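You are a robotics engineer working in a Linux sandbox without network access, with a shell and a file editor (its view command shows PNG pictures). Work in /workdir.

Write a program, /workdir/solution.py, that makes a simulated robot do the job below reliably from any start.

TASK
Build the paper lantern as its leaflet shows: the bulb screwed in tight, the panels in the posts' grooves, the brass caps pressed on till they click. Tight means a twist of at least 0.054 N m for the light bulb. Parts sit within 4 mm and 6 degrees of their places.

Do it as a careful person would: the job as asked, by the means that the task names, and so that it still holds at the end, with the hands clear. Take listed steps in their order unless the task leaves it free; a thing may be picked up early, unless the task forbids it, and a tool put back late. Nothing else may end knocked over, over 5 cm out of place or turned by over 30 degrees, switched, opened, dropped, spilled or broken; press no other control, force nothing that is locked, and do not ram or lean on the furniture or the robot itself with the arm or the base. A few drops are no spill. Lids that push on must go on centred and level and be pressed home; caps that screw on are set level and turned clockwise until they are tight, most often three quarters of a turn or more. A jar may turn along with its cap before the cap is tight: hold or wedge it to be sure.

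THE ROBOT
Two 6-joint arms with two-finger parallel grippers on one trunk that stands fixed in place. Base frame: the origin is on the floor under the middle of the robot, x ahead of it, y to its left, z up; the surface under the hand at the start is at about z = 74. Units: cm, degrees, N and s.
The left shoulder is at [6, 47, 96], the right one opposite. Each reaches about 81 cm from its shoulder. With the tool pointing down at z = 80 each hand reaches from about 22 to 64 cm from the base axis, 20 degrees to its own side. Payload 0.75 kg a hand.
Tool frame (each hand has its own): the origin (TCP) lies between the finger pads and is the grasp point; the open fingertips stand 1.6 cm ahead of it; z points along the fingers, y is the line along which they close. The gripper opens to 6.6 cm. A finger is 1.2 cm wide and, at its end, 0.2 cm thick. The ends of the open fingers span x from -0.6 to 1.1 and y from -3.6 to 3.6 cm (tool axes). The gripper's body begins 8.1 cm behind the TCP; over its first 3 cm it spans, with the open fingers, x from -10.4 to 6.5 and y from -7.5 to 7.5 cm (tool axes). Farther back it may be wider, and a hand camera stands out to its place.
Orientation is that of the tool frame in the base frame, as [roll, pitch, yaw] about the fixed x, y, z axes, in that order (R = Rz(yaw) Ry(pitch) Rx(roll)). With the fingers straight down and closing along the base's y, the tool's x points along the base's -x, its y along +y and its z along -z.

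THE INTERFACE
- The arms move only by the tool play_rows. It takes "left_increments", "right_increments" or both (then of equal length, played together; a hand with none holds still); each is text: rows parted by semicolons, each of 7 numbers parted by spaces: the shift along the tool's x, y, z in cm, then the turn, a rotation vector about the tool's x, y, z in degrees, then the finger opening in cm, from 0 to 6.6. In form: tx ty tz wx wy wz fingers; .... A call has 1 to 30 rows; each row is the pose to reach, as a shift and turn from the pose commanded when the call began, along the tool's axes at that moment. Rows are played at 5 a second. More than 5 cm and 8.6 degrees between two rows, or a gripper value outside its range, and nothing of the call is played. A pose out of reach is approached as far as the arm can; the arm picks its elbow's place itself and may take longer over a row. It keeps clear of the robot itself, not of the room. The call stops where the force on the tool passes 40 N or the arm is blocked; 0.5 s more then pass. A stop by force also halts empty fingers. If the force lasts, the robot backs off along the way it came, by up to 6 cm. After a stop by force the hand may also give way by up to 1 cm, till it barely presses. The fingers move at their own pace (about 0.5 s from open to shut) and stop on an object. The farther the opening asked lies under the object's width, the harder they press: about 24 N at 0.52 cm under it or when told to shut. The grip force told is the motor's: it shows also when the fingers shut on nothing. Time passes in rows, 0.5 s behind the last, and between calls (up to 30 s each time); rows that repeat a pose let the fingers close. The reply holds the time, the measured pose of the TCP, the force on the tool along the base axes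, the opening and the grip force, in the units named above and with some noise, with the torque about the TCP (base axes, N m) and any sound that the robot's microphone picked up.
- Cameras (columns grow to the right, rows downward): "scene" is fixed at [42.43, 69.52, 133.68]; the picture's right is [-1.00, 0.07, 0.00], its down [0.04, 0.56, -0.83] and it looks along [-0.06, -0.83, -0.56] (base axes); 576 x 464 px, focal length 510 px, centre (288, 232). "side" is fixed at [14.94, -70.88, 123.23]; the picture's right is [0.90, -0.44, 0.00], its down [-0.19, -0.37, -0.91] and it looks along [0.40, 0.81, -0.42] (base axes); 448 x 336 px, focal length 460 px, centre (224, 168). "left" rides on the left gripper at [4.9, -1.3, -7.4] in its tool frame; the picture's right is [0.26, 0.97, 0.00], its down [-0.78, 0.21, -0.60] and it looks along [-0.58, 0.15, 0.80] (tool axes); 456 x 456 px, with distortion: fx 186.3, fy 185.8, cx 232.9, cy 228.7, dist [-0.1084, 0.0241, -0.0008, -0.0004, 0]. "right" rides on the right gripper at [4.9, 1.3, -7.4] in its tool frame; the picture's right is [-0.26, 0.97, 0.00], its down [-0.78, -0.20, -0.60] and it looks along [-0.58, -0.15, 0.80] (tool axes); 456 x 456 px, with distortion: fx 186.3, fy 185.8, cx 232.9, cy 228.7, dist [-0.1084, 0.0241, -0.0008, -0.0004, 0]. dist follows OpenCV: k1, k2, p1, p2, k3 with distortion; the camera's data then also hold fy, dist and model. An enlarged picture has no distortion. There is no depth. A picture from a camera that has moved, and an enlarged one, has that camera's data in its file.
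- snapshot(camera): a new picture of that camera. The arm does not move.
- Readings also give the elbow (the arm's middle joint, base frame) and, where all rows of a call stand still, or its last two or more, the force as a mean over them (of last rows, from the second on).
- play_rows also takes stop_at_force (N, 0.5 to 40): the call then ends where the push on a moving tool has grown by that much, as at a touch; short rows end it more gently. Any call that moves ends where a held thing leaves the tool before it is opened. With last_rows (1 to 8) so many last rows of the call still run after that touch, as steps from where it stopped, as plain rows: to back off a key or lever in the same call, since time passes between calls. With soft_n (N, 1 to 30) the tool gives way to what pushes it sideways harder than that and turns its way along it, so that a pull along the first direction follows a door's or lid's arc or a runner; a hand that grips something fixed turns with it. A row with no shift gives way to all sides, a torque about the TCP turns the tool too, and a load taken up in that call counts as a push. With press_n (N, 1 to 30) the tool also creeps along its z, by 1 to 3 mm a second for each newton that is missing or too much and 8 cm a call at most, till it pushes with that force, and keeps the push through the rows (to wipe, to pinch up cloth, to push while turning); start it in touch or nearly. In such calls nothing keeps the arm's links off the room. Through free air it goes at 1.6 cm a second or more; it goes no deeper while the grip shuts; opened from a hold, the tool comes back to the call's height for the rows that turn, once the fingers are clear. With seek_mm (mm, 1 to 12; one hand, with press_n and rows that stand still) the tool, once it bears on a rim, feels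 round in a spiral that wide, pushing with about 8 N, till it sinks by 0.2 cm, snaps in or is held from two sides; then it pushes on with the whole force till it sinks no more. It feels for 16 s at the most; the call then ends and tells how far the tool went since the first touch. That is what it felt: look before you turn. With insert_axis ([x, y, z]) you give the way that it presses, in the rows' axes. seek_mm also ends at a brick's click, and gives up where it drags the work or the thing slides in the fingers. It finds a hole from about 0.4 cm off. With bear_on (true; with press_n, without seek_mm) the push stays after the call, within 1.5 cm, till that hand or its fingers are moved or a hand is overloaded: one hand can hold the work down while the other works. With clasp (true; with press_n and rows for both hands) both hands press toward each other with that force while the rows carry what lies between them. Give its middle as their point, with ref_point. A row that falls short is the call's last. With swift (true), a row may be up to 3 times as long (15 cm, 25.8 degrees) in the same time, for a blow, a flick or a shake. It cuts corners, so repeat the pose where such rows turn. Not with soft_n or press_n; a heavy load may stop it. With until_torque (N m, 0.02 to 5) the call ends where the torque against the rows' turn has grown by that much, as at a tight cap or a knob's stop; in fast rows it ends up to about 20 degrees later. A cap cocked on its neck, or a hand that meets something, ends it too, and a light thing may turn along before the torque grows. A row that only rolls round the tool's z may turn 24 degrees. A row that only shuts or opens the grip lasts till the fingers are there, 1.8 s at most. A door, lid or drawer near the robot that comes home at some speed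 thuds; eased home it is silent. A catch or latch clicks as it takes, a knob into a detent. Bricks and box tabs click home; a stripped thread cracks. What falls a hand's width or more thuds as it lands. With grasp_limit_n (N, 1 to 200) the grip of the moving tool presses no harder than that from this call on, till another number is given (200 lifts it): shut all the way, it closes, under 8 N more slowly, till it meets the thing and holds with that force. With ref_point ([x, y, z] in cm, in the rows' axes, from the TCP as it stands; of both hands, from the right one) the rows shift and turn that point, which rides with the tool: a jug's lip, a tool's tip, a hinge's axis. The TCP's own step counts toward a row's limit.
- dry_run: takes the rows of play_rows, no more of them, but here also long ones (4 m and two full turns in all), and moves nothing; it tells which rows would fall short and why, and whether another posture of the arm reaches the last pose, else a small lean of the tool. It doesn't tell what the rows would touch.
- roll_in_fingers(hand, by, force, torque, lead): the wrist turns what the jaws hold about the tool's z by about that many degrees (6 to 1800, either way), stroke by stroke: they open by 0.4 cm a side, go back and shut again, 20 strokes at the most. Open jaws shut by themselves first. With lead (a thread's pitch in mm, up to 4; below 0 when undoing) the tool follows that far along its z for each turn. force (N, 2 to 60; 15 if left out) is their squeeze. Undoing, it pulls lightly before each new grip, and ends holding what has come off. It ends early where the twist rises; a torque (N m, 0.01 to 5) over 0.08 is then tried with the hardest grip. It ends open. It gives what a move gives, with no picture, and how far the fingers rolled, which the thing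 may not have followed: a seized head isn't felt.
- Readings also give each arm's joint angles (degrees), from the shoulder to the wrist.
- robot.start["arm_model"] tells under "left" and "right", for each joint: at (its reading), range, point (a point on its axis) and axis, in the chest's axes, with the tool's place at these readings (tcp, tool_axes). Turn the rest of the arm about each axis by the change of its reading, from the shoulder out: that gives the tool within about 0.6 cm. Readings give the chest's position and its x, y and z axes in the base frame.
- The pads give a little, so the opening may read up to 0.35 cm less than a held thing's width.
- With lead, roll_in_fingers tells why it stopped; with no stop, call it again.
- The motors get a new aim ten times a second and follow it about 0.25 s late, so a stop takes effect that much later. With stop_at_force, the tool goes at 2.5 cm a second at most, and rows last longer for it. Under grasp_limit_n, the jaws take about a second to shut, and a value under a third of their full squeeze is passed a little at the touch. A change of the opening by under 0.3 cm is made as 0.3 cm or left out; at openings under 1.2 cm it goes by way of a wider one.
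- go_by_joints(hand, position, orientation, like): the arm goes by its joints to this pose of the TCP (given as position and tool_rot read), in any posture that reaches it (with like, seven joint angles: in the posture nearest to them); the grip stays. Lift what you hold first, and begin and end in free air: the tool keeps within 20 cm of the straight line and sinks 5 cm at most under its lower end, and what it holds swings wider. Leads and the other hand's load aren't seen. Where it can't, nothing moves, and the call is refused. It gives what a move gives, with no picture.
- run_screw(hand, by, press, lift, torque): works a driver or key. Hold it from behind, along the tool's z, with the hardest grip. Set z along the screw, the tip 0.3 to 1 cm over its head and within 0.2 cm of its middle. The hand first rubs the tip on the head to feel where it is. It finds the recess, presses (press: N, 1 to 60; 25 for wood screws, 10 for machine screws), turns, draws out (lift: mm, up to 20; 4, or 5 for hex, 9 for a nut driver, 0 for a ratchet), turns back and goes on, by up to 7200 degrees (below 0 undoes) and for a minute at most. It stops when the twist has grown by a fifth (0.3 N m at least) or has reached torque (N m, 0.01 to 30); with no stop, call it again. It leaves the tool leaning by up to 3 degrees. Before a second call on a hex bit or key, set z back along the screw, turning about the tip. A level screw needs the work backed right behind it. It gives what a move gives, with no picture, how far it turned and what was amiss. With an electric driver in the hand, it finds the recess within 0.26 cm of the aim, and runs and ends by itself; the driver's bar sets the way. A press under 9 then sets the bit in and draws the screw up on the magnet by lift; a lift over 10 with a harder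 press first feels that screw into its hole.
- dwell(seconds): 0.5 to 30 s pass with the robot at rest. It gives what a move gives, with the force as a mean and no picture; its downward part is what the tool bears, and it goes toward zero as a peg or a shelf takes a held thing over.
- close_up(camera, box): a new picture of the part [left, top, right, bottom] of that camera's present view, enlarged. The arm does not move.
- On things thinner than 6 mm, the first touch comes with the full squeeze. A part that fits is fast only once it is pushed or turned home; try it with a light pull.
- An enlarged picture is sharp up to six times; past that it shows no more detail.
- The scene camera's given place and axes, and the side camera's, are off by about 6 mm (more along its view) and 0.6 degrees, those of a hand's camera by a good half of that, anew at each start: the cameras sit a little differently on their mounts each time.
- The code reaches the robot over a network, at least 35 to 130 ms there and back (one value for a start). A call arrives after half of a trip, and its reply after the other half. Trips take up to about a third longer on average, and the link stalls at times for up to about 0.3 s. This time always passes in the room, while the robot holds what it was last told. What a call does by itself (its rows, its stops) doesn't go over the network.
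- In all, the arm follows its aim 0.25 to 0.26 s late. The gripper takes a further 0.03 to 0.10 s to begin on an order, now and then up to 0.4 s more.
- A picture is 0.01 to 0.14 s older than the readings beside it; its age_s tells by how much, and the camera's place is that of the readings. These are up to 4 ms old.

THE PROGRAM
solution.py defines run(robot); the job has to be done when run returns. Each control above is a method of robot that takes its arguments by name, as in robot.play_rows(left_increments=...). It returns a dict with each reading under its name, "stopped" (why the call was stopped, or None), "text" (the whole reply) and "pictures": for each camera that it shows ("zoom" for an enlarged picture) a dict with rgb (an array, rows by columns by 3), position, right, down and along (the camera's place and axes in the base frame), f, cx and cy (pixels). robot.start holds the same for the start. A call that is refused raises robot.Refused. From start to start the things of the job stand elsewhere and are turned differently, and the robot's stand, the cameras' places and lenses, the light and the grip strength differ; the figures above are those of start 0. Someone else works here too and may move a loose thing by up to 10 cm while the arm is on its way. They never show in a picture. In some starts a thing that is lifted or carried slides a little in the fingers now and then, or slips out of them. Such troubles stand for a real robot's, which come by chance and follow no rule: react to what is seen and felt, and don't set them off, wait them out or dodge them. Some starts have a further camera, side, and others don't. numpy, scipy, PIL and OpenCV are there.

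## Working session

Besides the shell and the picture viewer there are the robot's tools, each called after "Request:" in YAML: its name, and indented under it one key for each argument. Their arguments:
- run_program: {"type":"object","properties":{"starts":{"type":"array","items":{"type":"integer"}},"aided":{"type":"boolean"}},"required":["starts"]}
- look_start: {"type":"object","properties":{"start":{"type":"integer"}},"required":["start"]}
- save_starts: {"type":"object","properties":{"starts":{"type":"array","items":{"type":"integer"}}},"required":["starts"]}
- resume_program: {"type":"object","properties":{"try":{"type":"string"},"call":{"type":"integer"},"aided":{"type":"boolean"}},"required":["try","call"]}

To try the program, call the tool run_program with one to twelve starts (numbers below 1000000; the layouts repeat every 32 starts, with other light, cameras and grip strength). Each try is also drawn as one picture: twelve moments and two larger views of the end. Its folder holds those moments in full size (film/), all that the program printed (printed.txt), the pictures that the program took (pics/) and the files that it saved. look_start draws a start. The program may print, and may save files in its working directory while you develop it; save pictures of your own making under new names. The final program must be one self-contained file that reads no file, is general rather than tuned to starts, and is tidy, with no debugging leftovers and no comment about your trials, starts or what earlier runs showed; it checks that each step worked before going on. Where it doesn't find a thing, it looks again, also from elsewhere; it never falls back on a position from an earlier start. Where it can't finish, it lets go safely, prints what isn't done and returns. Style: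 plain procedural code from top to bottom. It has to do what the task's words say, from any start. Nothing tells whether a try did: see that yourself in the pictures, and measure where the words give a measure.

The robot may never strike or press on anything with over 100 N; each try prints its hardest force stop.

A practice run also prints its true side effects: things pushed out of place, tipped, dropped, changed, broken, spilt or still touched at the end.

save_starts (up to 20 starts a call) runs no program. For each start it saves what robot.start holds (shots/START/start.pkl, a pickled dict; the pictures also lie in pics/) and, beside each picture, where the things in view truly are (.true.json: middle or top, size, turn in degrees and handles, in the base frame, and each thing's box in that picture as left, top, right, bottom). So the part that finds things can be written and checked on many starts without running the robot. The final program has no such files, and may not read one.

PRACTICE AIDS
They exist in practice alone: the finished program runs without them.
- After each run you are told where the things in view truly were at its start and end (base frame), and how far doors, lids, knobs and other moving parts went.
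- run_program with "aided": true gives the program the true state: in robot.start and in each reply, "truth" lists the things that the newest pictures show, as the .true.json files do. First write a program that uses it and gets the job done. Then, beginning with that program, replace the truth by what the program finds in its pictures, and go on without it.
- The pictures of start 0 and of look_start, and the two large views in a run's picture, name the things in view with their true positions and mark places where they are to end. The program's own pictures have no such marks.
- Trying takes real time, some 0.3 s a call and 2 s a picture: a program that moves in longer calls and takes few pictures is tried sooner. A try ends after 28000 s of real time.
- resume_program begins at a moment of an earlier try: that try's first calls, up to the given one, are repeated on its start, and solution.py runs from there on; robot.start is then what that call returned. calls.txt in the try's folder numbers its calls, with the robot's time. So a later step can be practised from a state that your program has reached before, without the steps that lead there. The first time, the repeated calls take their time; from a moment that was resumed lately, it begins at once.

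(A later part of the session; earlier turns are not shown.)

```bash
cd /workdir && cat src/a_geometry.py src/b_shapes.py
```

```text
"""Builds the paper lantern: bulb, posts, panels, top frame, caps.

Lengths are in cm and angles in radians unless a name says otherwise. Poses are 4 x 4 matrices, or
stacks of them; a twist is a shift followed by a rotation vector. All that is known about the arms,
the cameras and the parts is kept in one dict, the cell.
"""
import itertools

import cv2
import numpy as np
from scipy.sparse.csgraph import dijkstra
from scipy.spatial import cKDTree
from scipy.spatial.transform import Rotation

DEG = np.pi / 180
TABLE = 74.0
HANDS = ("left", "right")
OTHER = {"left": "right", "right": "left"}
X, Y, Z = np.eye(3)


# ---------------------------------------------------------------- poses

def shift(x, y, z):
    pose = np.zeros(np.broadcast(x, y, z).shape + (4, 4)) + np.eye(4)
    pose[..., 0, 3], pose[..., 1, 3], pose[..., 2, 3] = x, y, z
    return pose


def turn_about(axis, angle):
    pose = np.zeros(np.shape(angle) + (4, 4)) + np.eye(4)
    a, b = (axis + 1) % 3, (axis + 2) % 3
    pose[..., a, a] = pose[..., b, b] = np.cos(angle)
    pose[..., b, a], pose[..., a, b] = np.sin(angle), -np.sin(angle)
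    return pose


def turn_x(angle):
    return turn_about(0, angle)


def turn_y(angle):
    return turn_about(1, angle)


def turn_z(angle):
    return turn_about(2, angle)


def inverse(pose):
    result = np.zeros_like(pose)
    result[..., :3, :3] = np.swapaxes(pose[..., :3, :3], -1, -2)
    result[..., :3, 3:] = -result[..., :3, :3] @ pose[..., :3, 3:]
    result[..., 3, 3] = 1
    return result


def apply(pose, points):
    """The points, given in the axes of a pose, in those of its parent; a stack of poses takes rows of points."""
    points = np.asarray(points, float)
    origin = pose[..., None, :3, 3] if pose.ndim > 2 and points.ndim > 1 else pose[..., :3, 3]
    return points @ np.swapaxes(pose[..., :3, :3], -1, -2) + origin


def from_twist(twist):
    pose = np.eye(4)
    pose[:3, :3] = cv2.Rodrigues(np.array(twist[3:], float))[0]
    pose[:3, 3] = twist[:3]
    return pose


def to_twist(pose):
    rot = pose[:3, :3]
    axis = np.array([rot[2, 1] - rot[1, 2], rot[0, 2] - rot[2, 0], rot[1, 0] - rot[0, 1]]) / 2
    sine, cosine = np.linalg.norm(axis), (np.trace(rot) - 1) / 2
    if sine < 1e-3 and cosine < 0:
        return np.r_[pose[:3, 3], cv2.Rodrigues(rot)[0].ravel()]
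    return np.r_[pose[:3, 3], axis * np.arctan2(sine, cosine) / max(sine, 1e-12)]


def adjoint(pose):
    """Carries a twist from the pose's own axes to its parent's."""
    x, y, z = pose[:3, 3]
    result = np.zeros((6, 6))
    result[:3, :3] = result[3:, 3:] = pose[:3, :3]
    result[:3, 3:] = np.array([[0, -z, y], [z, 0, -x], [-y, x, 0]]) @ pose[:3, :3]
    return result


def unit(vectors):
    return vectors / np.maximum(np.linalg.norm(vectors, axis=-1, keepdims=True), 1e-12)


def wrap(angle, period=2 * np.pi):
    return (angle + period / 2) % period - period / 2


def heading(vector):
    return np.arctan2(vector[..., 1], vector[..., 0])


def combinations(*values):
    """One flat array for each list of values; together they hold every combination."""
    return [grid.ravel() for grid in np.meshgrid(*values, indexing="ij")]


def flat_pose(x, y, yaw, z=TABLE):
    return shift(x, y, z) @ turn_z(yaw)


def tool_turn(azimuth, lean):
    """Fingers down, their tips leaning toward the azimuth. A lean over zero has the hand camera on the low side."""
    return turn_z(azimuth) @ turn_y(np.pi - lean)


def between(start, end, parts):
    """Poses on the straight way from one pose to another."""
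    twist = to_twist(inverse(start) @ end)
    return np.array([start @ from_twist(twist * part) for part in parts])


# ---------------------------------------------------------------- the arms' joints

SHOULDER = {"left": shift(6, 47, 96), "right": shift(6, -47, 96)}
JOINT_SIGN = {"left": np.array([-1, 1, 1, -1, 1, -1]), "right": np.ones(6)}
JOINT_RANGE = DEG * np.array([[-150, -80, 31, -140, 14, -170], [150, 67, 165, 140, 120, 170]])
ELBOW, FOREARM, HAND_LENGTH = np.array([5.955, 0, 30.0]), 30.0, 19.975


def link_poses(shoulder, q):
    """The frames of the six joints, then that of the tool."""
    waist = shoulder @ turn_z(q[..., 0])
    upper = waist @ turn_y(q[..., 1])
    elbow = upper @ shift(*ELBOW) @ turn_y(q[..., 2])
    fore = elbow @ shift(0, 0, FOREARM) @ turn_z(q[..., 3])
    wrist = fore @ turn_y(q[..., 4])
    roll = wrist @ turn_z(q[..., 5])
    return waist, upper, elbow, fore, wrist, roll, roll @ shift(0, 0, HAND_LENGTH)


def forward(shoulder, q):
    return link_poses(shoulder, q)[6]


def joint_twists(links):
    """Columns: the twist of each joint in the base frame."""
    axes = np.array([link[:3, k] for link, k in zip(links, (2, 1, 1, 2, 1, 2))])
    points = np.array([link[:3, 3] for link in links[:6]])
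    return np.c_[np.cross(points, axes), axes].T


def posture(shoulder, pose):
    """The joint angles for a tool pose, elbow up and wrist bent forward. Out of reach, the arm is straight."""
    pose = inverse(shoulder) @ pose
    wrist = pose[..., :3, 3] - HAND_LENGTH * pose[..., :3, 2]
    upper, crook = np.linalg.norm(ELBOW), np.arctan2(ELBOW[0], ELBOW[2])
    cosine = np.clip(((wrist ** 2).sum(-1) - upper ** 2 - FOREARM ** 2) / (2 * upper * FOREARM), -1, 1)
    bend = np.arccos(cosine)
    waist = heading(wrist)
    pitch = (np.arctan2(np.hypot(wrist[..., 0], wrist[..., 1]), wrist[..., 2])
             - np.arctan2(FOREARM * np.sin(bend), upper + FOREARM * cosine))
    rot = turn_y(-pitch - bend) @ turn_z(-waist) @ pose
    return np.stack([waist, pitch - crook, bend + crook, np.arctan2(rot[..., 1, 2], rot[..., 0, 2]),
                     np.arccos(np.clip(rot[..., 2, 2], -1, 1)), np.arctan2(rot[..., 2, 1], -rot[..., 2, 0])], -1)


def joint_room(q):
    """How far the joint that is nearest to the end of its range is from that end."""
    return np.minimum(q - JOINT_RANGE[0], JOINT_RANGE[1] - q).min(-1)


# ---------------------------------------------------------------- the shapes of the parts
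# A shape has lines (two ends and the normals of the two faces that meet there), perhaps the profile
# of a turned body, and boxes (low and high corner) that it fills. Each part stands on its z = 0.

CORNERS = np.array([(1, 1), (-1, 1), (-1, -1), (1, -1)])
PITCH = 5.44
BASE_TOP, HOLE_FLOOR, SOCKET_TOP = 2.8, 0.8, 4.78
POST_SHOULDER, POST_TIP = 15.48, 17.6
PANEL_HALF, PANEL_HEIGHT = 4.9, 13.4
PLATE, HANDLE_LOW, HANDLE_TOP = 1.0, 3.22, 4.63
POST_TOP = HOLE_FLOOR + POST_SHOULDER


def outline(points, normal):
    points = np.array(points, float)
    return [(start, end, normal, normal) for start, end in zip(points, np.roll(points, -1, 0))]


def circle(x, y, z, radius, normal=Z):
    angles = np.arange(20) * np.pi / 10
    return outline([(x + 1.008 * radius * np.cos(a), y + 1.008 * radius * np.sin(a), z) for a in angles], normal)


def prism(points, low, high):
    """The edges of an upright prism whose cross-section runs anticlockwise."""
    points = np.c_[points, np.zeros(len(points))]
    ends = np.roll(points, -1, 0)
    normals = unit(np.cross(ends - points, Z))
    lines = []
    for start, end, normal, before in zip(points, ends, normals, np.roll(normals, 1, 0)):
        lines.append((start + high * Z, end + high * Z, normal, Z))
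        lines.append((start + low * Z, end + low * Z, normal, -Z))
        if np.cross(before, normal)[2] > 0:
            lines.append((start + low * Z, start + high * Z, before, normal))
    return lines


def block(x, y, low, high):
    return (-x, -y, low), (x, y, high)


def make_shape(lines, solid, profile=None, more_boxes=()):
    return {"lines": np.array(lines, float).reshape(-1, 4, 3), "solid": np.array(solid, float).reshape(-1, 2, 3),
            "profile": None if profile is None else np.array(profile, float),
            "boxes": np.array(list(solid) + list(more_boxes), float).reshape(-1, 2, 3)}


def base_shape():
    lines = prism(7.0 * CORNERS, 0.035, 2.71) + circle(0, 0, SOCKET_TOP, 0.935)
    for corner in CORNERS:
        lines += outline(np.c_[PITCH * corner + 0.84 * CORNERS, [BASE_TOP] * 4], Z)
    socket = [(1.59, BASE_TOP), (1.59, SOCKET_TOP - 0.05), (0.9, SOCKET_TOP - 0.05)]
    return make_shape(lines, [block(7, 7, 0, BASE_TOP - 0.03)], socket, [block(1.5, 1.5, BASE_TOP, SOCKET_TOP)])


def post_shape():
    """The grooves face the post's own +x and +y."""
    half = [(0.8, -0.8), (0.8, -0.303), (0.4, -0.303), (0.4, 0.303), (0.8, 0.303)]
    section = half + [(0.8, 0.8)] + [(y, x) for x, y in half[::-1]] + [(-0.8, -0.8)]
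    pin = [(0.355, POST_SHOULDER), (0.355, 17.1), (0.164, POST_TIP), (0, POST_TIP)]
    return make_shape(prism(section, 0, POST_SHOULDER), [block(0.8, 0.8, 0, POST_SHOULDER)], pin,
                      [block(0.33, 0.33, POST_SHOULDER, POST_TIP)])


def panel_shape():
    """The panel's own x runs along its width."""
    lines = prism(CORNERS * (PANEL_HALF, 0.25), 0, PANEL_HEIGHT)
    window = np.array([(4.23 * a, 0, PANEL_HEIGHT / 2 + 6.02 * b) for a, b in CORNERS])
    for start, end in zip(window, np.roll(window, -1, 0)):
        inward = unit(np.cross(end - start, Y))
        lines.append((start, end, inward, inward))
    lines += outline(window + 0.25 * Y, Y) + outline(window - 0.25 * Y, -Y)
    return make_shape(lines, [], None, [block(PANEL_HALF, 0.25, 0, PANEL_HEIGHT)])


def frame_shape():
    """The handle runs along the frame's own x."""
    lines = prism(6.7 * CORNERS, 0, PLATE) + prism(4.125 * CORNERS[::-1], 0, PLATE)
    lines += prism(CORNERS * (5.74, 0.61), HANDLE_LOW, HANDLE_TOP)
    boxes = [block(5.74, 0.61, HANDLE_LOW, HANDLE_TOP)]
    for a, b in CORNERS:
        lines += circle(PITCH * a, PITCH * b, PLATE, 0.425) + circle(PITCH * a, PITCH * b, 0, 0.425, -Z)
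    for low, high in ((4.125, 6.7), (-6.7, -4.125)):
        boxes += [((low, -6.7, 0), (high, 6.7, PLATE)), ((-6.7, low, 0), (6.7, high, PLATE)),
                  ((0.9 * (low + high) / 2 - 0.6, -0.5, PLATE), (0.9 * (low + high) / 2 + 0.6, 0.5, HANDLE_LOW))]
    return make_shape(lines, boxes)


def cap_shape():
    profile = [(0, 0), (0.76, 0), (0.85, 0.09), (0.85, 1.19), (0.6, 1.39), (0.85, 1.85), (0.62, 2.34), (0.05, 2.71),
               (0, 2.71)]
    return make_shape(circle(0, 0, 0, 0.49, -Z), [], profile, [block(0.8, 0.8, 0, 2.6)])


def bulb_shape():
    profile = [(0, 0), (0.3, 0.07), (0.62, 0.3), (0.78, 0.55), (0.78, 1.76), (1.14, 1.76), (1.29, 2.3), (1.47, 3.63),
               (1.74, 4.87), (1.74, 5.84), (1.25, 6.9), (0.45, 7.33), (0, 7.38)]
    return make_shape([], [], profile, [block(0.75, 0.75, 0, 1.76), block(1.35, 1.35, 1.76, 3.6),
                                        block(1.65, 1.65, 3.6, 7.2)])


SHAPES = {"base": base_shape(), "post": post_shape(), "panel": panel_shape(), "frame": frame_shape(),
          "cap": cap_shape(), "bulb": bulb_shape(),
          "post rack": make_shape([], [block(2.05, 10.6, 0, 2.2)]),
          "panel rack": make_shape([], [block(8.1, 5.5, 0, 0.4), block(7.2, 4.0, 0.4, 2.5)])}


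def kind_of(name):
    return name.rstrip("0123456789 ")


def shape_of(name):
    return SHAPES[kind_of(name)]


# ---------------------------------------------------------------- the shape of an arm

FINGER_TIP = 1.55
HAND_BODY = np.array([((-2.5, -7.5, -11.2), (3.2, 7.5, -8.1)), ((-3, -3, -18), (3.5, 3, -11.2)),
                      ((-10.8, -2.6, -15), (-2.5, 2.6, -9))])
CAMERA_STALK = np.array([((3.2, 0.1, -10), (6.3, 2.5, -6.3))])
ARM_LINKS = {1: [((-2.5, -3.5, 0), (2.5, 3.5, 30)), ((-2.5, -3.5, 27), (9, 3.5, 33))],
             2: [((-2.6, -3.3, 0), (2.6, 3.3, 30))], 4: [((-2.8, -3, -2.5), (2.8, 3, 4))]}


def mirrored(boxes):
    return np.sort(boxes * (1, -1, 1), axis=1)


def finger_bodies(tool, opening, slices=(0, 0.5, 1.2, 2.4, 4.2, 9.7)):
    """Both fingers as steps: they widen and thicken from the tip back."""
    finger = np.array([((-0.3 - 0.31 * taper, 0, FINGER_TIP - back),
                        (0.9 + 0.34 * taper, 0.2 + 0.33 * taper, FINGER_TIP - front))
                       for front, back, taper in zip(slices, slices[1:], np.minimum(slices[1:], 6.6))])
    return [(tool @ shift(0, opening / 2, 0), finger), (tool @ shift(0, -opening / 2, 0), mirrored(finger))]


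def body_boxes(hand):
    return np.concatenate([HAND_BODY, CAMERA_STALK if hand == "right" else mirrored(CAMERA_STALK)])


def arm_bodies(hand, links, opening):
    """The arm as bodies: each a pose with the boxes that it carries."""
    return ([(links[k], np.array(boxes, float)) for k, boxes in ARM_LINKS.items()]
            + [(links[6], body_boxes(hand))] + finger_bodies(links[6], opening))
```

```bash
cd /workdir && cat src/c_edges.py src/d_estimate.py
```

```text
# ---------------------------------------------------------------- matching a shape to the edges in a picture

BINS = 8
GAMMA = 2.0


def to_pixels(view, points):
    """Pixels of points that are given in the camera's axes."""
    flat = points[..., :2] / np.maximum(points[..., 2:], 0.5)
    if view["dist"] is not None:
        squared = np.minimum((flat ** 2).sum(-1, keepdims=True), 5.0)
        flat = flat * (1 + view["dist"][0] * squared + view["dist"][1] * squared ** 2)
    return flat * view["focal"] + view["centre"]


def inside_picture(view, points, border=3):
    pixels = to_pixels(view, points)
    return (points[..., 2] > 1.5) & ((pixels > border) & (pixels < view["size"] - 1 - border)).all(-1)


def find_edges(view):
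    """Adds the picture's edge points, and for each direction the distance to the nearest of them."""
    light = (view["rgb"].astype(np.float32) + 6) ** GAMMA
    grey = light.mean(2)
    layers = [cv2.GaussianBlur(grey, (0, 0), 0.8),
              cv2.GaussianBlur(light[..., 0] - light[..., 1], (0, 0), 1.3) * 1.3,
              cv2.GaussianBlur(light[..., 1] - light[..., 2], (0, 0), 1.3) * 0.7]
    gx = np.array([cv2.Scharr(layer, -1, 1, 0) / 32 for layer in layers])
    gy = np.array([cv2.Scharr(layer, -1, 0, 1) / 32 for layer in layers])
    xx, yy, xy = (gx * gx).sum(0), (gy * gy).sum(0), (gx * gy).sum(0)
    strength = np.sqrt((xx + yy + np.hypot(xx - yy, 2 * xy)) / 2)
    angle = np.arctan2(2 * xy, xx - yy) / 2
    rows, columns = np.indices(grey.shape, np.float32)
    ahead, behind = (cv2.remap(strength, columns + s * np.cos(angle), rows + s * np.sin(angle), cv2.INTER_LINEAR,
                               borderMode=cv2.BORDER_REPLICATE) for s in (1, -1))
    contrast = strength / (2 * GAMMA * cv2.GaussianBlur(grey, (0, 0), 1.2) ** (1 - 0.5 / GAMMA))
    around = cv2.dilate(contrast, np.ones((7, 7), np.uint8))
    floor = max(0.07, 2.6 * np.percentile(contrast[::3, ::3], 35))
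    ridge = (strength >= ahead) & (strength > behind) & (contrast > floor) & (contrast > 0.25 * around)
    _, labels, stats, _ = cv2.connectedComponentsWithStats(ridge.astype(np.uint8))
    ridge &= stats[labels, cv2.CC_STAT_AREA] >= 7
    offset = ((ahead - behind)[ridge] / (2 * (2 * strength - ahead - behind)[ridge] + 1e-6))
    across = angle[ridge]
    view["edge points"] = np.c_[columns[ridge] + offset * np.cos(across), rows[ridge] + offset * np.sin(across)]
    view["edge tree"] = cKDTree(np.c_[view["edge points"], 2.5 * np.cos(2 * across), 2.5 * np.sin(2 * across)])
    view["edge angle"] = across
    view["distance"] = np.array([
        cv2.distanceTransform((~(ridge & (np.abs(wrap(angle - k * np.pi / BINS, np.pi)) < 19 * DEG))).astype(np.uint8),
                              cv2.DIST_L2, 3) for k in range(BINS)])


def turned_lines(profile, eye):
    """The outline of a body of revolution about z, as seen from the eye."""
    step = np.diff(profile, axis=0)
    normal = unit(np.c_[step[:, 1], -step[:, 0]])
    reach, bearing = np.hypot(eye[0], eye[1]) + 1e-9, heading(eye)
    level = normal[:, 0] * profile[:-1, 0] - normal[:, 1] * (eye[2] - profile[:-1, 1])
    cosine = level / np.where(np.abs(normal[:, 0]) < 1e-6, 1e-9, normal[:, 0] * reach)
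    lines, seen = [], []
    for side in (1, -1):
        angle = bearing + side * np.arccos(np.clip(cosine, -1, 1))
        ends = [np.c_[p[:, 0] * np.cos(angle), p[:, 0] * np.sin(angle), p[:, 1]] for p in (profile[:-1], profile[1:])]
        lines.append(np.stack(ends, 1))
        seen.append(np.abs(cosine) < 1)
    angles = np.arange(25) * np.pi / 12
    middle = angles[:-1] + np.pi / 24
    facing = normal[:, :1] * reach * np.cos(middle - bearing) > level[:, None]
    for k in range(1, len(profile) - 1):
        radius = profile[k, 0] * 1.005
        rim = np.c_[radius * np.cos(angles), radius * np.sin(angles), np.full(25, profile[k, 1])]
        lines.append(np.stack([rim[:-1], rim[1:]], 1))
        convex = normal[k - 1, 0] * normal[k, 1] > normal[k - 1, 1] * normal[k, 0]
        crease = normal[k - 1] @ normal[k] < 0.5
        seen.append(convex & ((facing[k - 1] != facing[k]) | (crease & facing[k])))
    return np.concatenate(lines), np.concatenate(seen)


def shape_lines(shape, eye):
    """All lines of a shape, and which of them face the eye."""
    lines = shape["lines"]
    sight = unit(eye - lines[:, 0])
    seen = np.maximum((sight * lines[:, 2]).sum(1), (sight * lines[:, 3]).sum(1)) > 0.04
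    if shape["profile"] is None:
        return lines[:, :2], seen
    more, more_seen = turned_lines(shape["profile"], eye)
    return np.concatenate([lines[:, :2], more]), np.r_[seen, more_seen]


def blocked(points, eye, boxes):
    """Which points lie behind or in one of the boxes (low and high corners), seen from the eye."""
    if len(boxes) == 0 or len(points) == 0:
        return np.zeros(len(points), bool)
    ray = eye - points
    ray = np.where(np.abs(ray) < 1e-9, 1e-9, ray)[:, None]
    low, high = (boxes[:, 0] - points[:, None]) / ray, (boxes[:, 1] - points[:, None]) / ray
    enter, leave = np.minimum(low, high).max(2), np.maximum(low, high).min(2)
    return ((enter < leave) & (leave > 0) & (enter < 1)).any(1)


def edge_samples(view, shape, pose, screens):
    """Points on the lines of a shape (its pose in the camera's axes) that should show in the picture.

    Screens are the things that may stand in front: each a pose in the shape's axes and its boxes.
    """
    eye = inverse(pose)[:3, 3]
    lines, seen = shape_lines(shape, eye)
    index = np.flatnonzero(seen)
    ends = to_pixels(view, apply(pose, lines[index]))
    length = np.linalg.norm(ends[:, 1] - ends[:, 0], axis=1)
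    counts = np.clip(np.round(length / 4), length > 1.2, 400).astype(int)
    line = np.repeat(index, counts)
    part = (np.arange(len(line)) - np.repeat(np.cumsum(counts) - counts, counts) + 0.5) / np.repeat(counts, counts)
    points = lines[line, 0] + part[:, None] * (lines[line, 1] - lines[line, 0])
    keep = inside_picture(view, apply(pose, points))
    points, line = points[keep], line[keep]
    keep = ~blocked(points, eye, shape["solid"] + np.array([[0.06], [-0.06]]))
    if shape["profile"] is not None:
        radius, height = shape["profile"].T
        probes = points[:, None] + unit(eye - points)[:, None] * np.geomspace(0.15, 12, 24)[:, None]
        limit = np.interp(probes[..., 2], height, radius, left=0, right=0)
        keep &= ~(np.hypot(probes[..., 0], probes[..., 1]) < limit - 0.05).any(1)
    for screen, boxes in screens:
        back = inverse(screen)
        keep &= ~blocked(apply(back, points), apply(back, eye), boxes)
    points, line = points[keep], line[keep]
    return points, unit(lines[line, 1] - lines[line, 0]), line


def sample_motion(view, pose, points, tangents):
    """The samples' pixels, the direction across their lines, and how the pixels move with a twist of the shape."""
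    seen = apply(pose, points)
    pixels = to_pixels(view, seen)
    slope = np.stack([to_pixels(view, seen + 1e-3 * pose[:3, k]) - pixels for k in range(3)], 2) * 1e3
    along = unit((slope @ tangents[:, :, None])[..., 0])
    motion = np.concatenate([slope, np.cross(points[:, None], slope)], 2)
    return pixels, np.c_[-along[:, 1], along[:, 0]], motion


def edge_gaps(view, pixels, normals, places):
    """For each row of places (the samples' pixels under one guess), the distances to edges that run the same way."""
    bins = np.round(np.arctan2(normals[:, 1], normals[:, 0]) * BINS / np.pi).astype(int) % BINS
    width, height = view["size"]
    columns, rows = (places[..., 0] + 0.5).astype(np.int32), (places[..., 1] + 0.5).astype(np.int32)
    outside = (columns < 0) | (columns >= width) | (rows < 0) | (rows >= height)
    index = (bins * height + np.clip(rows, 0, height - 1)) * width + np.clip(columns, 0, width - 1)
    return np.where(outside, 50, view["distance"].ravel()[index])


def search_twists(view, pixels, normals, motion, spread, count=4):
    """The few twists, within the spread (a covariance), that lay the samples best on the edges."""
    rng = np.random.default_rng(0)
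    pick = np.linspace(0, len(pixels) - 1, min(len(pixels), 140)).astype(int)
    pixels, normals, motion = pixels[pick], normals[pick], motion[pick]
    root = np.linalg.cholesky(spread)
    _, sizes, modes = np.linalg.svd((normals[:, None] @ motion)[:, 0] @ root, full_matrices=False)
    sizes = sizes / np.sqrt(len(pick)) + 1e-6
    basis = root @ modes.T
    moves = (motion @ basis).reshape(-1, 6).T.astype(np.float32)
    scale = 1.5
    while np.prod(np.maximum(1, 3.5 * sizes / scale)) > 3000:
        scale *= 1.15
    guesses = rng.normal(size=(3000, 6)) * np.where(sizes > 0.4 * scale, 1.3, 0.3)
    guesses[0] = 0
    while True:
        places = pixels + (guesses.astype(np.float32) @ moves).reshape(len(guesses), -1, 2)
        gaps = np.minimum(edge_gaps(view, pixels, normals, places) / (1.5 * scale), 1)
        order = np.argsort(gaps.mean(1) + 0.005 * (guesses ** 2).sum(1))[:600]
        best = []
        while len(order) and len(best) < (count if scale < 1.6 else 30):
            best.append(guesses[order[0]])
            order = order[np.linalg.norm((guesses[order] - best[-1]) * sizes, axis=1) > max(scale, 2.0)]
        if scale < 1.6:
            return [basis @ guess for guess in best]
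        noise = rng.normal(size=(len(best), 1500 // len(best), 6)) * np.minimum(0.6, 0.45 * scale / sizes)
        noise[:, 0] = 0
        guesses = (np.array(best)[:, None] + noise).reshape(-1, 6)
        scale = max(1.5, scale * 0.62)


def pixels_per_cm(view, pose, points):
    return view["focal"][0] / np.median(apply(pose, points)[:, 2])


def sample_variance(view, pose, samples):
    """The samples of one line share most of their error, so many of them tell little more than a few."""
    points, _, line = samples
    bias = 0.25 ** 2 + (0.012 * pixels_per_cm(view, pose, points)) ** 2
    return 0.5 ** 2 + bias * np.maximum(np.bincount(line)[line], 6) / 2


def settle_on_edges(view, pose, twist, samples, spread):
    """Refines a twist of the pose. Gives it with the edges' information about it and each sample's misfit."""
    points, tangents, _ = samples
    weight_of_prior, variance = np.linalg.inv(spread), sample_variance(view, pose, samples)
    for gate in np.array([4.0, 3.0, 2.2, 1.8, 1.6, 1.6]) * max(1, pixels_per_cm(view, pose, points) / 50):
        pixels, normals, motion = sample_motion(view, pose @ from_twist(twist), points, tangents)
        across = np.arctan2(normals[:, 1], normals[:, 0])
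        match = view["edge tree"].query(np.c_[pixels, 2.5 * np.cos(2 * across), 2.5 * np.sin(2 * across)])[1]
        gap = view["edge points"][match] - pixels
        misfit = (gap * normals).sum(1)
        alike = (np.abs(wrap(view["edge angle"][match] - across, np.pi)) < 28 * DEG) & (np.hypot(*gap.T) < gate + 1)
        agree = alike * np.maximum(1 - (misfit / gate) ** 2, 0) ** 2
        rows = (normals[:, None] @ motion)[:, 0]
        weights = agree / variance
        information = rows.T @ (rows * weights[:, None])
        twist = twist + np.linalg.solve(information + weight_of_prior,
                                        rows.T @ (weights * misfit) - weight_of_prior @ twist)
    return twist, information, agree, match


def match_shape(view, shape, pose, spread, screens=()):
    """Finds a shape near its expected pose in the camera's axes. Gives None where too little of it is in view."""
    if "distance" not in view:
        find_edges(view)
    samples = edge_samples(view, shape, pose, screens)
    if len(samples[0]) < 16 or len(view["edge points"]) < 16:
        return None
    fits = []
    for twist in search_twists(view, *sample_motion(view, pose, *samples[:2]), spread):
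        twist, _, agree, _ = settle_on_edges(view, pose, twist, samples, spread)
        fits.append((agree.mean() - 0.005 * twist @ np.linalg.solve(spread, twist), twist))
    twist = max(fits, key=lambda fit: fit[0])[1]
    back = inverse(from_twist(twist))
    samples = edge_samples(view, shape, pose @ from_twist(twist), [(back @ s, boxes) for s, boxes in screens])
    if len(samples[0]) < 16:
        return None
    twist, information, agree, match = settle_on_edges(view, pose, twist, samples, spread)
    return {"twist": twist, "information": information, "quality": agree.mean(), "count": len(agree),
            "surprise": twist @ np.linalg.solve(spread, twist), "samples": samples, "agree": agree, "match": match}


# ---------------------------------------------------------------- where things are: one Kalman filter for all
# Each frame (a shoulder, a camera, a part) has a pose on its parent and six places in the covariance.
# A hand's frame follows from its joints: their readings, a fixed offset and a small passing slack.

SLACK = 0.1 * DEG
JOINT_OFFSETS = DEG * np.array([1.2, 1.0, 0.8, 3.5, 1.5, 1.5])
PICTURE_DOUBT = np.diag([0.008 ** 2] * 3 + [(0.04 * DEG) ** 2] * 3)


def doubt(shifts, turns_deg, axes=np.eye(4)):
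    """A covariance of a twist, from standard deviations along and about the given axes."""
    sizes = np.r_[np.ones(3) * shifts, np.ones(3) * turns_deg * DEG]
    return adjoint(axes) @ np.diag(sizes ** 2) @ adjoint(axes).T


def slot(cell, name):
    first = 6 * cell["slots"].setdefault(name, len(cell["slots"]))
    return slice(first, first + 6)


def set_doubt(cell, name, covariance):
    place = slot(cell, name)
    cell["doubt"][place, :] = cell["doubt"][:, place] = 0
    cell["doubt"][place, place] = covariance


def loosen(cell, name, covariance):
    cell["doubt"][slot(cell, name), slot(cell, name)] += covariance


def set_frame(cell, name, pose, covariance, parent=None):
    cell["poses"][name], cell["parents"][name] = pose, parent
    set_doubt(cell, name, covariance)


def forget(cell, name):
    del cell["poses"][name], cell["parents"][name]


def copy_of(cell):
    """A cell that can be changed without changing this one."""
    return dict(cell, doubt=cell["doubt"].copy(), arms={hand: dict(cell["arms"][hand]) for hand in HANDS},
                **{key: dict(cell[key]) for key in ("poses", "parents", "slots", "angles")})


def parts(cell, *kinds):
    return [name for name in cell["poses"] if kind_of(name) in (kinds or SHAPES)]


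def joints(cell, hand):
    return cell["arms"][hand]["read"] + cell["angles"][hand + " offsets"] + cell["angles"][hand + " slack"]


def shoulder(cell, hand):
    return cell["poses"][hand + " shoulder"]


def pose_of(cell, name):
    if name is None:
        return np.eye(4)
    if name in HANDS:
        return forward(shoulder(cell, name), joints(cell, name))
    return pose_of(cell, cell["parents"][name]) @ cell["poses"][name]


def sensitivity(cell, name):
    """How the frame moves, as a twist in the base frame, with each entry of the filter."""
    if name is None:
        return np.zeros((6, len(cell["doubt"])))
    if name in HANDS:
        result = sensitivity(cell, name + " shoulder")
        twists = joint_twists(link_poses(shoulder(cell, name), joints(cell, name)))
        result[:, slot(cell, name + " offsets")] = result[:, slot(cell, name + " slack")] = twists
        return result
    result = sensitivity(cell, cell["parents"][name])
    result[:, slot(cell, name)] += adjoint(pose_of(cell, name))
    return result


def relation(cell, seen_from, name):
    """The pose of one frame in the axes of another, and its sensitivity as a twist in its own axes."""
    pose = pose_of(cell, name)
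    rows = adjoint(inverse(pose)) @ (sensitivity(cell, name) - sensitivity(cell, seen_from))
    return inverse(pose_of(cell, seen_from)) @ pose, rows


def point_doubt(cell, seen_from, name, points):
    """The largest standard deviation of any of the points on one frame against another frame."""
    rows = relation(cell, seen_from, name)[1]
    spread = rows @ cell["doubt"] @ rows.T
    levers = [adjoint(shift(*-np.array(point, float)))[:3] for point in points]
    return np.sqrt(max(np.linalg.eigvalsh(lever @ spread @ lever.T)[-1] for lever in levers))


def absorb(cell, rows, spread, information, twist=np.zeros(6)):
    """Takes in what was learned about a relation: its likeliest twist, and the information gained on it."""
    gain = cell["doubt"] @ rows.T @ np.linalg.inv(spread)
    cell["doubt"] -= gain @ (spread - np.linalg.inv(np.linalg.inv(spread) + information)) @ gain.T
    step = gain @ twist
    cell["doubt"] = (cell["doubt"] + cell["doubt"].T) / 2 + np.diag((0.04 * step) ** 2)
    if twist.any():
        for name in cell["poses"]:
            cell["poses"][name] = cell["poses"][name] @ from_twist(step[slot(cell, name)])
        for name in cell["angles"]:
            cell["angles"][name] = cell["angles"][name] + step[slot(cell, name)]


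def set_reading(cell, hand, read):
    """New joint readings. The farther a joint has turned, the less is known of its slack."""
    arm, place = cell["arms"][hand], slot(cell, hand + " slack")
    kept = np.exp(-np.abs(read - arm["read"]) / (15 * DEG))
    arm["read"] = read
    cell["angles"][hand + " slack"] = cell["angles"][hand + " slack"] * kept
    cell["doubt"][place, :] *= kept[:, None]
    cell["doubt"][:, place] *= kept
    loosen(cell, hand + " slack", np.diag((1 - kept ** 2) * SLACK ** 2))


def read_pose(reply, hand):
    roll, pitch, yaw = np.array(reply[hand + "_tool_rot"]) * DEG
    return shift(*reply[hand + "_position"]) @ turn_z(yaw) @ turn_y(pitch) @ turn_x(roll)


def note(cell, reply):
    """Takes the readings from a reply of the robot."""
    for hand in HANDS:
        set_reading(cell, hand, posture(SHOULDER[hand], read_pose(reply, hand)))
        cell["arms"][hand].update(width=reply[hand + "_width"], force=np.array(reply[hand + "_force"]))
    return reply


def given_pose(picture):
    pose = shift(*picture["position"])
    left, _, right = np.linalg.svd(np.c_[picture["right"], picture["down"], picture["along"]])
    pose[:3, :3] = left @ right
    return pose


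def make_view(camera, picture):
    return {"camera": camera, "rgb": picture["rgb"], "dist": picture.get("dist"),
            "focal": np.array([picture["f"], picture.get("fy", picture["f"])]),
            "centre": np.array([picture["cx"], picture["cy"]]) - 0.5, "size": np.array(picture["rgb"].shape[1::-1])}


def start_cell(robot):
    cell = {"robot": robot, "doubt": np.zeros((216, 216)), "slots": {}, "poses": {}, "parents": {}, "angles": {},
            "arms": {}, "lenses": {}, "scenery": [], "ceiling": [], "random": np.random.default_rng(1)}
    for hand in HANDS:
        read = posture(SHOULDER[hand], read_pose(robot.start, hand))
        cell["arms"][hand] = {"read": read, "aim": read, "opening": 6.6, "holds": None, "lift": 0}
        set_frame(cell, hand + " shoulder", SHOULDER[hand], doubt(0.45, 0.6))
        for name, sizes in ((" offsets", JOINT_OFFSETS), (" slack", np.full(6, SLACK))):
            cell["angles"][hand + name] = np.zeros(6)
            set_doubt(cell, hand + name, np.diag(sizes ** 2))
    for name, picture in robot.start["pictures"].items():
        camera = name + " camera"
        cell["lenses"][camera] = make_view(camera, picture)
        if name in HANDS:
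            mount = inverse(read_pose(robot.start, name)) @ given_pose(picture)
            set_frame(cell, camera, mount, doubt((0.35, 0.35, 0.6), 0.35), name)
        else:
            set_frame(cell, camera, given_pose(picture), doubt((0.6, 0.6, 1.3), 0.6))
    note(cell, robot.start)
    return cell
```

```bash
cd /workdir && cat src/e_motion.py src/f_looking.py
```

```text
# ---------------------------------------------------------------- keeping clear of things

FAR = 6.0
GROUND = [(np.eye(4), np.array([((20, -120, 60), (120, 120, TABLE - 0.01))])),
          (np.eye(4), np.array([((-30, -70, 70), (18.5, 70, 84))]))]


def box_list(bodies):
    """The poses of the middles of all the bodies' boxes, and their half sizes."""
    return (np.concatenate([pose[..., None, :, :] @ shift(*boxes.mean(1).T) for pose, boxes in bodies], -3),
            np.concatenate([(boxes[:, 1] - boxes[:, 0]) / 2 for _, boxes in bodies]))


def gaps(moving, fixed, far=FAR):
    """For each of the moving bodies' stacked poses, their distance from the fixed boxes (by separating axes)."""
    (a, half_a), (b, half_b) = box_list(moving), fixed
    local = ((a[:, :, None, None, :3, 3] - b[:, None, :3, 3]) @ b[:, :3, :3])[..., 0, :]
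    rough = np.linalg.norm(np.maximum(np.abs(local) - half_b, 0), axis=-1) - np.linalg.norm(half_a, axis=1)[:, None]
    n, k, m = np.nonzero(rough < far)
    own = np.swapaxes(a[n, k, :3, :3], 1, 2) @ b[m, :3, :3]
    square = np.broadcast_to(np.eye(3), own.shape)
    axes = unit(np.concatenate([square, own, np.cross(square[:, :, None], own[:, None] + 1e-7).reshape(-1, 9, 3)], 1))
    apart = (np.abs(axes @ local[n, k, m, :, None]) - np.abs(axes) @ half_b[m, :, None]
             - np.abs(axes @ np.swapaxes(own, 1, 2)) @ half_a[k, :, None])
    result = np.full(len(a), far)
    np.minimum.at(result, n, apart.max(1)[:, 0])
    return result


def grown(bodies, margin):
    return [(pose, boxes + np.array([[-margin], [margin]])) for pose, boxes in bodies]


def holder_of(cell, name):
    while name is not None and name not in HANDS:
        name = cell["parents"][name]
    return name


def arm_at(cell, hand, q, opening=None):
    """The bodies of an arm at these joint angles, with the part that it holds."""
    arm, links = cell["arms"][hand], link_poses(shoulder(cell, hand), q)
    bodies = arm_bodies(hand, links, arm["width"] if opening is None else opening)
    return bodies + [(links[6] @ cell["poses"][name], shape_of(name)["boxes"]) for name in [arm["holds"]] if name]


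def loose_bodies(cell, without=()):
    return [(pose_of(cell, name), shape_of(name)["boxes"]) for name in parts(cell)
            if name not in without and not holder_of(cell, name)]


def room(cell, without=(), more=()):
    """The boxes of everything but the arms."""
    return box_list(GROUND + cell["scenery"] + cell["ceiling"] + loose_bodies(cell, without) + list(more))


def other_arm(cell, hand):
    return grown(arm_at(cell, OTHER[hand], joints(cell, OTHER[hand])), 2.0)


# ---------------------------------------------------------------- finding a way

JOINT_REACH = np.array([45, 45, 35, 20, 22, 12])


def finely(way, step=1.0):
    """More postures along a way through the joints' space, so that no part of the arm goes far between two."""
    way = np.asarray(way)
    along = np.r_[0, np.cumsum(np.linalg.norm(np.diff(way, axis=0) * JOINT_REACH, axis=1) + 1e-6)]
    places = np.union1d(along, np.arange(0, along[-1], step))
    return np.stack([np.interp(places, along, joint) for joint in way.T], 1)


def straight_way(cell, hand, start, end):
    count = int(np.linalg.norm(start[:3, 3] - end[:3, 3]) / 0.7) + 3
    return posture(shoulder(cell, hand), between(start, end, np.linspace(0, 1, count)))


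def find_way(cell, hand, goal, margin, fixed):
    """Postures that lead to the goal with a margin, which may be less near tight ends. None if there are none."""
    base, rng = shoulder(cell, hand), cell["random"]
    ends = np.array([joints(cell, hand), goal])
    tools = forward(base, ends)
    tight = gaps(arm_at(cell, hand, ends), fixed)

    def clear(qs):
        from_ends = np.linalg.norm((qs[:, None] - ends) * JOINT_REACH, axis=2)
        needed = np.minimum(margin, (tight - 0.15 + 0.1 * from_ends).min(1))
        return gaps(arm_at(cell, hand, qs), fixed, margin + 0.1) >= needed

    if clear(finely(ends, 1.5)).all():
        return ends
    beside = [shift(0, 0, up) @ tools @ shift(0, 0, -back) for up in (0, 3, 7, 12, 18) for back in (0, 3, 8)][1:]
    around = (ends[0] + rng.uniform(size=(90, 1)) * (ends[1] - ends[0])
              + DEG * rng.normal((0, -18, 0, 0, 0, 0), (14, 14, 18, 20, 22, 22), (90, 6)))
    nodes = np.concatenate([posture(base, np.concatenate(beside)), around])
    nodes = np.concatenate([ends, nodes[(joint_room(nodes) > -8 * DEG) & clear(nodes)]])
    cost = np.linalg.norm((nodes[:, None] - nodes) * JOINT_REACH, axis=2) + 4
    checked = set()
    for _ in range(500):
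        before = dijkstra(cost, indices=0, return_predecessors=True)[1]
        if before[1] < 0:
            break
        route = [1]
        while route[0]:
            route.insert(0, before[route[0]])
        for a, b in zip(route, route[1:]):
            if (a, b) not in checked and not clear(finely(nodes[[a, b]], 1.5)).all():
                cost[a, b] = cost[b, a] = np.inf
                break
            checked.add((a, b))
        else:
            return nodes[route]
    return None


# ---------------------------------------------------------------- moving
# A joint trails its command: by its friction, in the direction that it last turned, and by what it
# sags. Both grow with the lever of the hand's weight. What is left over is learned on the spot as a trim.

FRICTION = DEG * np.array([[0.11, 0.03, 0.2, 0.17, 0.22, 0.12], [0, 0.016, 0.0075, 0, 0, 0]])
SAG = DEG * np.array([[0, 0.18, 0, 0, 0, 0], [0, 0.027, 0.013, 0.06, 0.03, 0]])
STIFFNESS = np.array([43, 265, 227, 10.4, 37, 10.4]) * 100
PARKED = {"left": DEG * np.array([-25, -28, 118, 0, 75, 0]), "right": DEG * np.array([25, -28, 118, 0, 75, 0])}


def torques(links, point, force):
    return np.r_[force, np.cross(point, force)] @ joint_twists(links)


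def give(cell, hand, links, force):
    """How far the joints give way when the hand exerts a force at the foot of what it holds, or at its tips."""
    held = cell["arms"][hand]["holds"]
    return torques(links, (links[6] @ (cell["poses"][held] if held else shift(0.3, 0, FINGER_TIP)))[:3, 3], force) / STIFFNESS


def aim_for(cell, hand, q):
    """The command that brings an arm to a true posture."""
    arm, links = cell["arms"][hand], link_poses(shoulder(cell, hand), q)
    levers = torques(links, apply(links[6], (0, 0, -12)), Z)
    lag = arm["way"] * (FRICTION[0] + FRICTION[1] * np.abs(levers)) + SAG[0] + SAG[1] * levers
    return q - joints(cell, hand) + arm["read"] + lag + arm["trim"] + give(cell, hand, links, arm["lift"] * Z)


def play(cell, hand, aims, opening=None, **options):
    """Sends rows that command these joint angles. Gives the robot's last reply."""
    arm = cell["arms"][hand]
    if opening is not None:
        arm["opening"] = opening
    for first in range(0, len(aims), 30):
        chunk = aims[first:first + 30]
        steps = inverse(forward(SHOULDER[hand], arm["aim"])) @ forward(SHOULDER[hand], chunk)
        rows = [np.r_[to_twist(step) / (1, 1, 1, DEG, DEG, DEG), arm["opening"]] for step in steps]
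        text = "; ".join(" ".join(f"{value:.4f}" for value in row) for row in rows)
        reply = note(cell, cell["robot"].play_rows(**{hand + "_increments": text}, **options))
        arm["aim"] = chunk[-1]
        if reply["stopped"]:
            restate_aim(cell, hand)
            break
    return reply


def restate_aim(cell, hand):
    """After the robot has moved or stopped by itself, commands the pose at which the hand is."""
    arm = cell["arms"][hand]
    arm.update(trim=np.zeros(6), way=np.zeros(6), goal=joints(cell, hand))
    arm["aim"] = aim_for(cell, hand, arm["goal"])
    tool = forward(SHOULDER[hand], arm["aim"])
    angles = np.insert(arm["aim"] * JOINT_SIGN[hand] / DEG, 2, 0)
    try:
        note(cell, cell["robot"].go_by_joints(hand=hand, position=tool[:3, 3].tolist(), like=angles.tolist(),
                                              orientation=Rotation.from_matrix(tool[:3, :3]).as_euler("xyz", True).tolist()))
    except cell["robot"].Refused:
        pass


def follow(cell, hand, way, pace=3.0, hold=0, **options):
    """Moves along a way of true postures, by about pace cm a row. Gives the robot's last reply."""
    arm = cell["arms"][hand]
    way = finely(way, 0.5)
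    aims, arm["goal"] = [arm["aim"]], way[-1]
    for before, q in zip(way, way[1:]):
        arm["way"] = np.clip(arm["way"] + (q - before) / (0.05 * DEG), -1, 1)
        arm["trim"] = arm["trim"] * np.exp(-np.abs(q - before).max() / (30 * DEG))
        aims.append(aim_for(cell, hand, q))
    tools = forward(SHOULDER[hand], np.array(aims))
    steps = np.abs(np.diff(aims, axis=0)).max(1) / (2.0 * DEG)
    for k, step in enumerate(inverse(tools[:-1]) @ tools[1:]):
        twist = to_twist(step)
        steps[k] = max(steps[k], np.linalg.norm(twist[:3]), np.linalg.norm(twist[3:]) / (1.8 * DEG)) + 1e-9
    along = np.r_[0, np.cumsum(steps)]
    count = int(along[-1] / pace) + 1
    share = np.arange(1, count + 1) / count
    places = np.r_[share - 0.5 * np.sin(2 * np.pi * share) / (2 * np.pi), np.ones(hold)] * along[-1]
    return play(cell, hand, np.stack([np.interp(places, along, joint) for joint in np.array(aims).T], 1), **options)


def go_straight(cell, hand, pose, pace=1.5, **options):
    return follow(cell, hand, straight_way(cell, hand, pose_of(cell, hand), pose), pace, **options)


def push(cell, hand, steps, pace=0.8, **options):
    """Goes on from the last goal through tool poses, each with a force that the hand exerts if it is held there."""
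    qs = [posture(shoulder(cell, hand), tool) for tool, _ in steps]
    way = [q + give(cell, hand, link_poses(shoulder(cell, hand), q), force) for q, (_, force) in zip(qs, steps)]
    return follow(cell, hand, [cell["arms"][hand]["goal"]] + way, pace, **options)


def settle(cell, hand, pose, tolerance=0.2, point=(0, 0, 0), tries=4):
    """Brings a point of the tool, in free air, to where it is with the tool at this pose."""
    arm, goal = cell["arms"][hand], posture(shoulder(cell, hand), pose)
    go_straight(cell, hand, pose, 1.2)
    for _ in range(tries):
        if np.linalg.norm(apply(pose_of(cell, hand), point) - apply(pose, point)) < tolerance:
            break
        miss = goal - joints(cell, hand)
        arm["trim"] = arm["trim"] + np.clip(0.5 * miss, -0.5 * DEG, 0.5 * DEG)
        follow(cell, hand, [joints(cell, hand), goal], 1.5)


def set_fingers(cell, hand, opening, **options):
    return play(cell, hand, np.array([cell["arms"][hand]["aim"]] * 3), opening, **options)


def travel(cell, hand, goal, pace=3.0, **options):
    """Goes to a posture round all that is known. Tells whether the hand got there."""
    for margin in (2.5, 1.6, 1.0):
        way = find_way(cell, hand, goal, margin, room(cell, more=other_arm(cell, hand)))
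        if way is not None:
            return not follow(cell, hand, way, pace * min(1, margin / 2), **options)["stopped"]
    return False


def make_room(cell, hand, postures):
    """Parks the other arm if this one, on its way through these postures, would come near it."""
    way = finely(np.concatenate([[joints(cell, hand)], postures]), 4.0)
    if gaps(arm_at(cell, hand, way), box_list(other_arm(cell, hand))).min() < 3:
        travel(cell, OTHER[hand], PARKED[OTHER[hand]])


# ---------------------------------------------------------------- measuring parts in pictures

LEAST_QUALITY = 0.42


def screens(cell, camera, name):
    """The bodies that may hide a part from a camera."""
    bodies = [(pose_of(cell, other), shape_of(other)["boxes"]) for other in parts(cell) if other != name]
    for hand in HANDS:
        links = link_poses(shoulder(cell, hand), joints(cell, hand))
        if camera == hand + " camera":
            bodies += finger_bodies(links[6], cell["arms"][hand]["width"], np.arange(0, 9.1, 0.75))
        else:
            bodies += arm_bodies(hand, links, cell["arms"][hand]["width"])
    return bodies + GROUND + cell["scenery"][:2]


def sighting(cell, camera, name):
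    """A part's pose before a camera, its sensitivity and covariance, and the screens in the part's axes."""
    pose, rows = relation(cell, camera, name)
    back = inverse(pose_of(cell, name))
    return (pose, rows, rows @ cell["doubt"] @ rows.T + PICTURE_DOUBT,
            [(back @ body, boxes) for body, boxes in screens(cell, camera, name)])


def measure(cell, view, name, leeway=None):
    """Improves all estimates by a part's edges in a picture. Gives the match's quality, None if it is hidden.

    Where the match is poor, the part may have moved within the leeway (a covariance).
    """
    pose, rows, spread, hiding = sighting(cell, view["camera"], name)
    fit = match_shape(view, shape_of(name), pose, spread, hiding)
    if fit is None:
        return None
    if fit["quality"] < 0.55 and leeway is not None:
        wider = match_shape(view, shape_of(name), pose, spread + leeway, hiding)
        if wider and wider["count"] > 60 and wider["quality"] > max(0.5, fit["quality"] + 0.15):
            loosen(cell, name, leeway)
            fit, spread = wider, spread + leeway
    if fit["quality"] < LEAST_QUALITY or fit["surprise"] > 35:
        return 0.0
    absorb(cell, rows, spread, fit["information"], fit["twist"])
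    return fit["quality"]


def slide_doubt(cell, name, shifts, turns_deg):
    """How a held part may move between the pads."""
    return doubt((shifts, 0.03, shifts), (1.2, turns_deg, 1.2), inverse(cell["poses"][name]))


def leeway_of(cell, name):
    """How a part may have moved unnoticed."""
    if cell["parents"][name] in HANDS:
        return slide_doubt(cell, name, 0.7, 8)
    if cell["parents"][name] is None:
        return doubt((0.7, 0.7, 0.02), (0.1, 0.1, 7), inverse(pose_of(cell, name)) @ shift(*corners_of(cell, name).mean(0)))
    return doubt(0.1, 2)


def zoom_box(cell, camera, points):
    """The box of a camera's picture that shows the points, or as many of them as it can."""
    lens = cell["lenses"][camera]
    pixels = np.clip(to_pixels(lens, apply(inverse(pose_of(cell, camera)), points)), 0, lens["size"])
    low, high = pixels.min(0), pixels.max(0)
    half = lens["size"] / 2 * np.clip(((high - low) / lens["size"]).max(), 1 / 6, 1)
    middle = np.clip((low + high) / 2, half, lens["size"] - half)
    return np.round(np.r_[middle - half, middle + half]).astype(int)


def round_about(points, radius):
    return (np.reshape(points, (-1, 1, 3)) + radius * np.r_[np.eye(3), -np.eye(3)]).reshape(-1, 3)


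def corners_of_shape(shape, pose):
    return apply(pose, list(itertools.product(*zip(shape["boxes"].min((0, 1)), shape["boxes"].max((0, 1))))))


def corners_of(cell, name):
    return corners_of_shape(shape_of(name), pose_of(cell, name))


def take_view(cell, camera, points):
    """An enlarged picture of the place where these points are."""
    reply = cell["robot"].close_up(camera=camera.split()[0], box=zoom_box(cell, camera, points).tolist())
    return make_view(camera, reply["pictures"]["zoom"])


def look(cell, camera, names, points):
    """Measures the parts in one picture of the points. Gives each part's quality."""
    view = take_view(cell, camera, points)
    return {name: measure(cell, view, name, leeway_of(cell, name)) for name in names}


# ---------------------------------------------------------------- choosing where to look from

def imagine_look(cell, camera, names, points):
    """Lessens the doubts as a picture would. Gives the number of edge samples of each part."""
    lens, box = cell["lenses"][camera], zoom_box(cell, camera, points)
    scale = lens["size"][0] / (box[2] - box[0])
    view = dict(lens, focal=lens["focal"] * scale, centre=(lens["centre"] - box[:2]) * scale)
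    counts = []
    for name in names:
        pose, rows, spread, hiding = sighting(cell, camera, name)
        samples = edge_samples(view, shape_of(name), pose, hiding)
        counts.append(len(samples[0]))
        if counts[-1] >= 30:
            _, normals, motion = sample_motion(view, pose, *samples[:2])
            slopes = (normals[:, None] @ motion)[:, 0]
            absorb(cell, rows, spread, 0.4 * slopes.T @ (slopes / sample_variance(view, pose, samples)[:, None]))
    return counts


def viewpoints(cell, hand, point, distances, margin, keep_off=(), count=40):
    """Postures, well clear of everything, in which the hand's camera has a point in sight."""
    rng, n = cell["random"], 2500
    mount, base = cell["poses"][hand + " camera"], shoulder(cell, hand)
    azimuth = heading(point - base[:3, 3]) + rng.normal(0, 50 * DEG, n)
    tools = (tool_turn(azimuth, rng.uniform(-25, 60, n) * DEG) @ turn_x(rng.normal(0, 20 * DEG, n))
             @ turn_z(rng.normal(0, 25 * DEG, n)))
    sight = unit(np.c_[rng.uniform(-0.5, 0.5, n), rng.uniform(-0.55, 0.25, n), np.ones(n)])
    target = apply(mount, sight * rng.uniform(*distances, (n, 1)))
    tools[:, :3, 3] = point - (tools[:, :3, :3] @ target[:, :, None])[..., 0]
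    qs = posture(base, tools)
    qs = qs[joint_room(qs) > 3 * DEG][:10 * count]
    if len(qs) == 0:
        return qs
    fixed = room(cell, more=other_arm(cell, hand) + list(keep_off))
    return qs[gaps(arm_at(cell, hand, qs), fixed, margin + 0.1) > margin][:count]


def imagine_at(cell, hand, q):
    trial = copy_of(cell)
    set_reading(trial, hand, q - joints(cell, hand) + cell["arms"][hand]["read"])
    return trial


def joint_travel(cell, hand, q):
    return np.linalg.norm((q - joints(cell, hand)) * JOINT_REACH, axis=-1)


def calibrate(cell, hand, rounds=8):
    """Looks at the known parts from very different postures, till the hand's true pose follows from its joints."""
    camera = hand + " camera"
    for done in range(rounds):
        target = apply(pose_of(cell, "base"), (0, 0, 3))
        qs = viewpoints(cell, hand, target, (20, 42), 5.5 if done < 3 else 4, count=120)
        gains = []
        for q in qs:
            trial = imagine_at(cell, hand, q)
            spread = sighting(trial, camera, "base")[2]
            shown = imagine_look(trial, camera, ["base"], corners_of(cell, "base"))[0]
            gains.append(np.linalg.slogdet(spread)[1] - np.linalg.slogdet(sighting(trial, camera, "base")[2])[1]
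                         - 20 * (shown < 400) - joint_travel(cell, hand, q) / (6 if done < 2 else 60))
        if len(qs) and travel(cell, hand, qs[np.argmax(gains)], hold=1):
            border = 1 + 2 * point_doubt(cell, camera, "base", [(0, 0, 0)])
            look(cell, camera, ["base"], round_about(corners_of(cell, "base"), border))


def sharpen(cell, name, against, points, tolerance, names, helper=None, keep_off=(), rounds=4):
    """Looks at the named parts till some points of one are known well against another frame.

    The helper is a hand that may go elsewhere to look. Gives each part's best quality, None if it was hidden.
    """
    qualities, used = dict.fromkeys(names), set()
    for done in range(rounds):
        before = point_doubt(cell, against, name, points)
        if done and before < tolerance:
            break
        shown = round_about(np.concatenate([corners_of(cell, part) for part in names]), 0.6)
        options = [(camera, None) for camera in cell["lenses"] if camera not in used]
        if helper:
            middle = apply(pose_of(cell, name), points).mean(0)
            options += [(helper + " camera", q) for q in viewpoints(cell, helper, middle, (14, 34), 3, keep_off, 20)]
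        worth = []
        for camera, q in options:
            trial = copy_of(cell) if q is None else imagine_at(cell, helper, q)
            imagine_look(trial, camera, names, shown)
            effort = 0 if q is None else 0.15 + joint_travel(cell, helper, q) / 400
            worth.append(np.log(before / max(point_doubt(trial, against, name, points), 0.8 * tolerance)) - effort)
        if not options or (done and max(worth) < 0.05):
            break
        camera, q = options[np.argmax(worth)]
        if q is None or travel(cell, helper, q, hold=1):
            used.add(camera)
            for part, quality in look(cell, camera, names, shown).items():
                qualities[part] = quality if qualities[part] is None else max(qualities[part], quality or 0)
    return qualities
```

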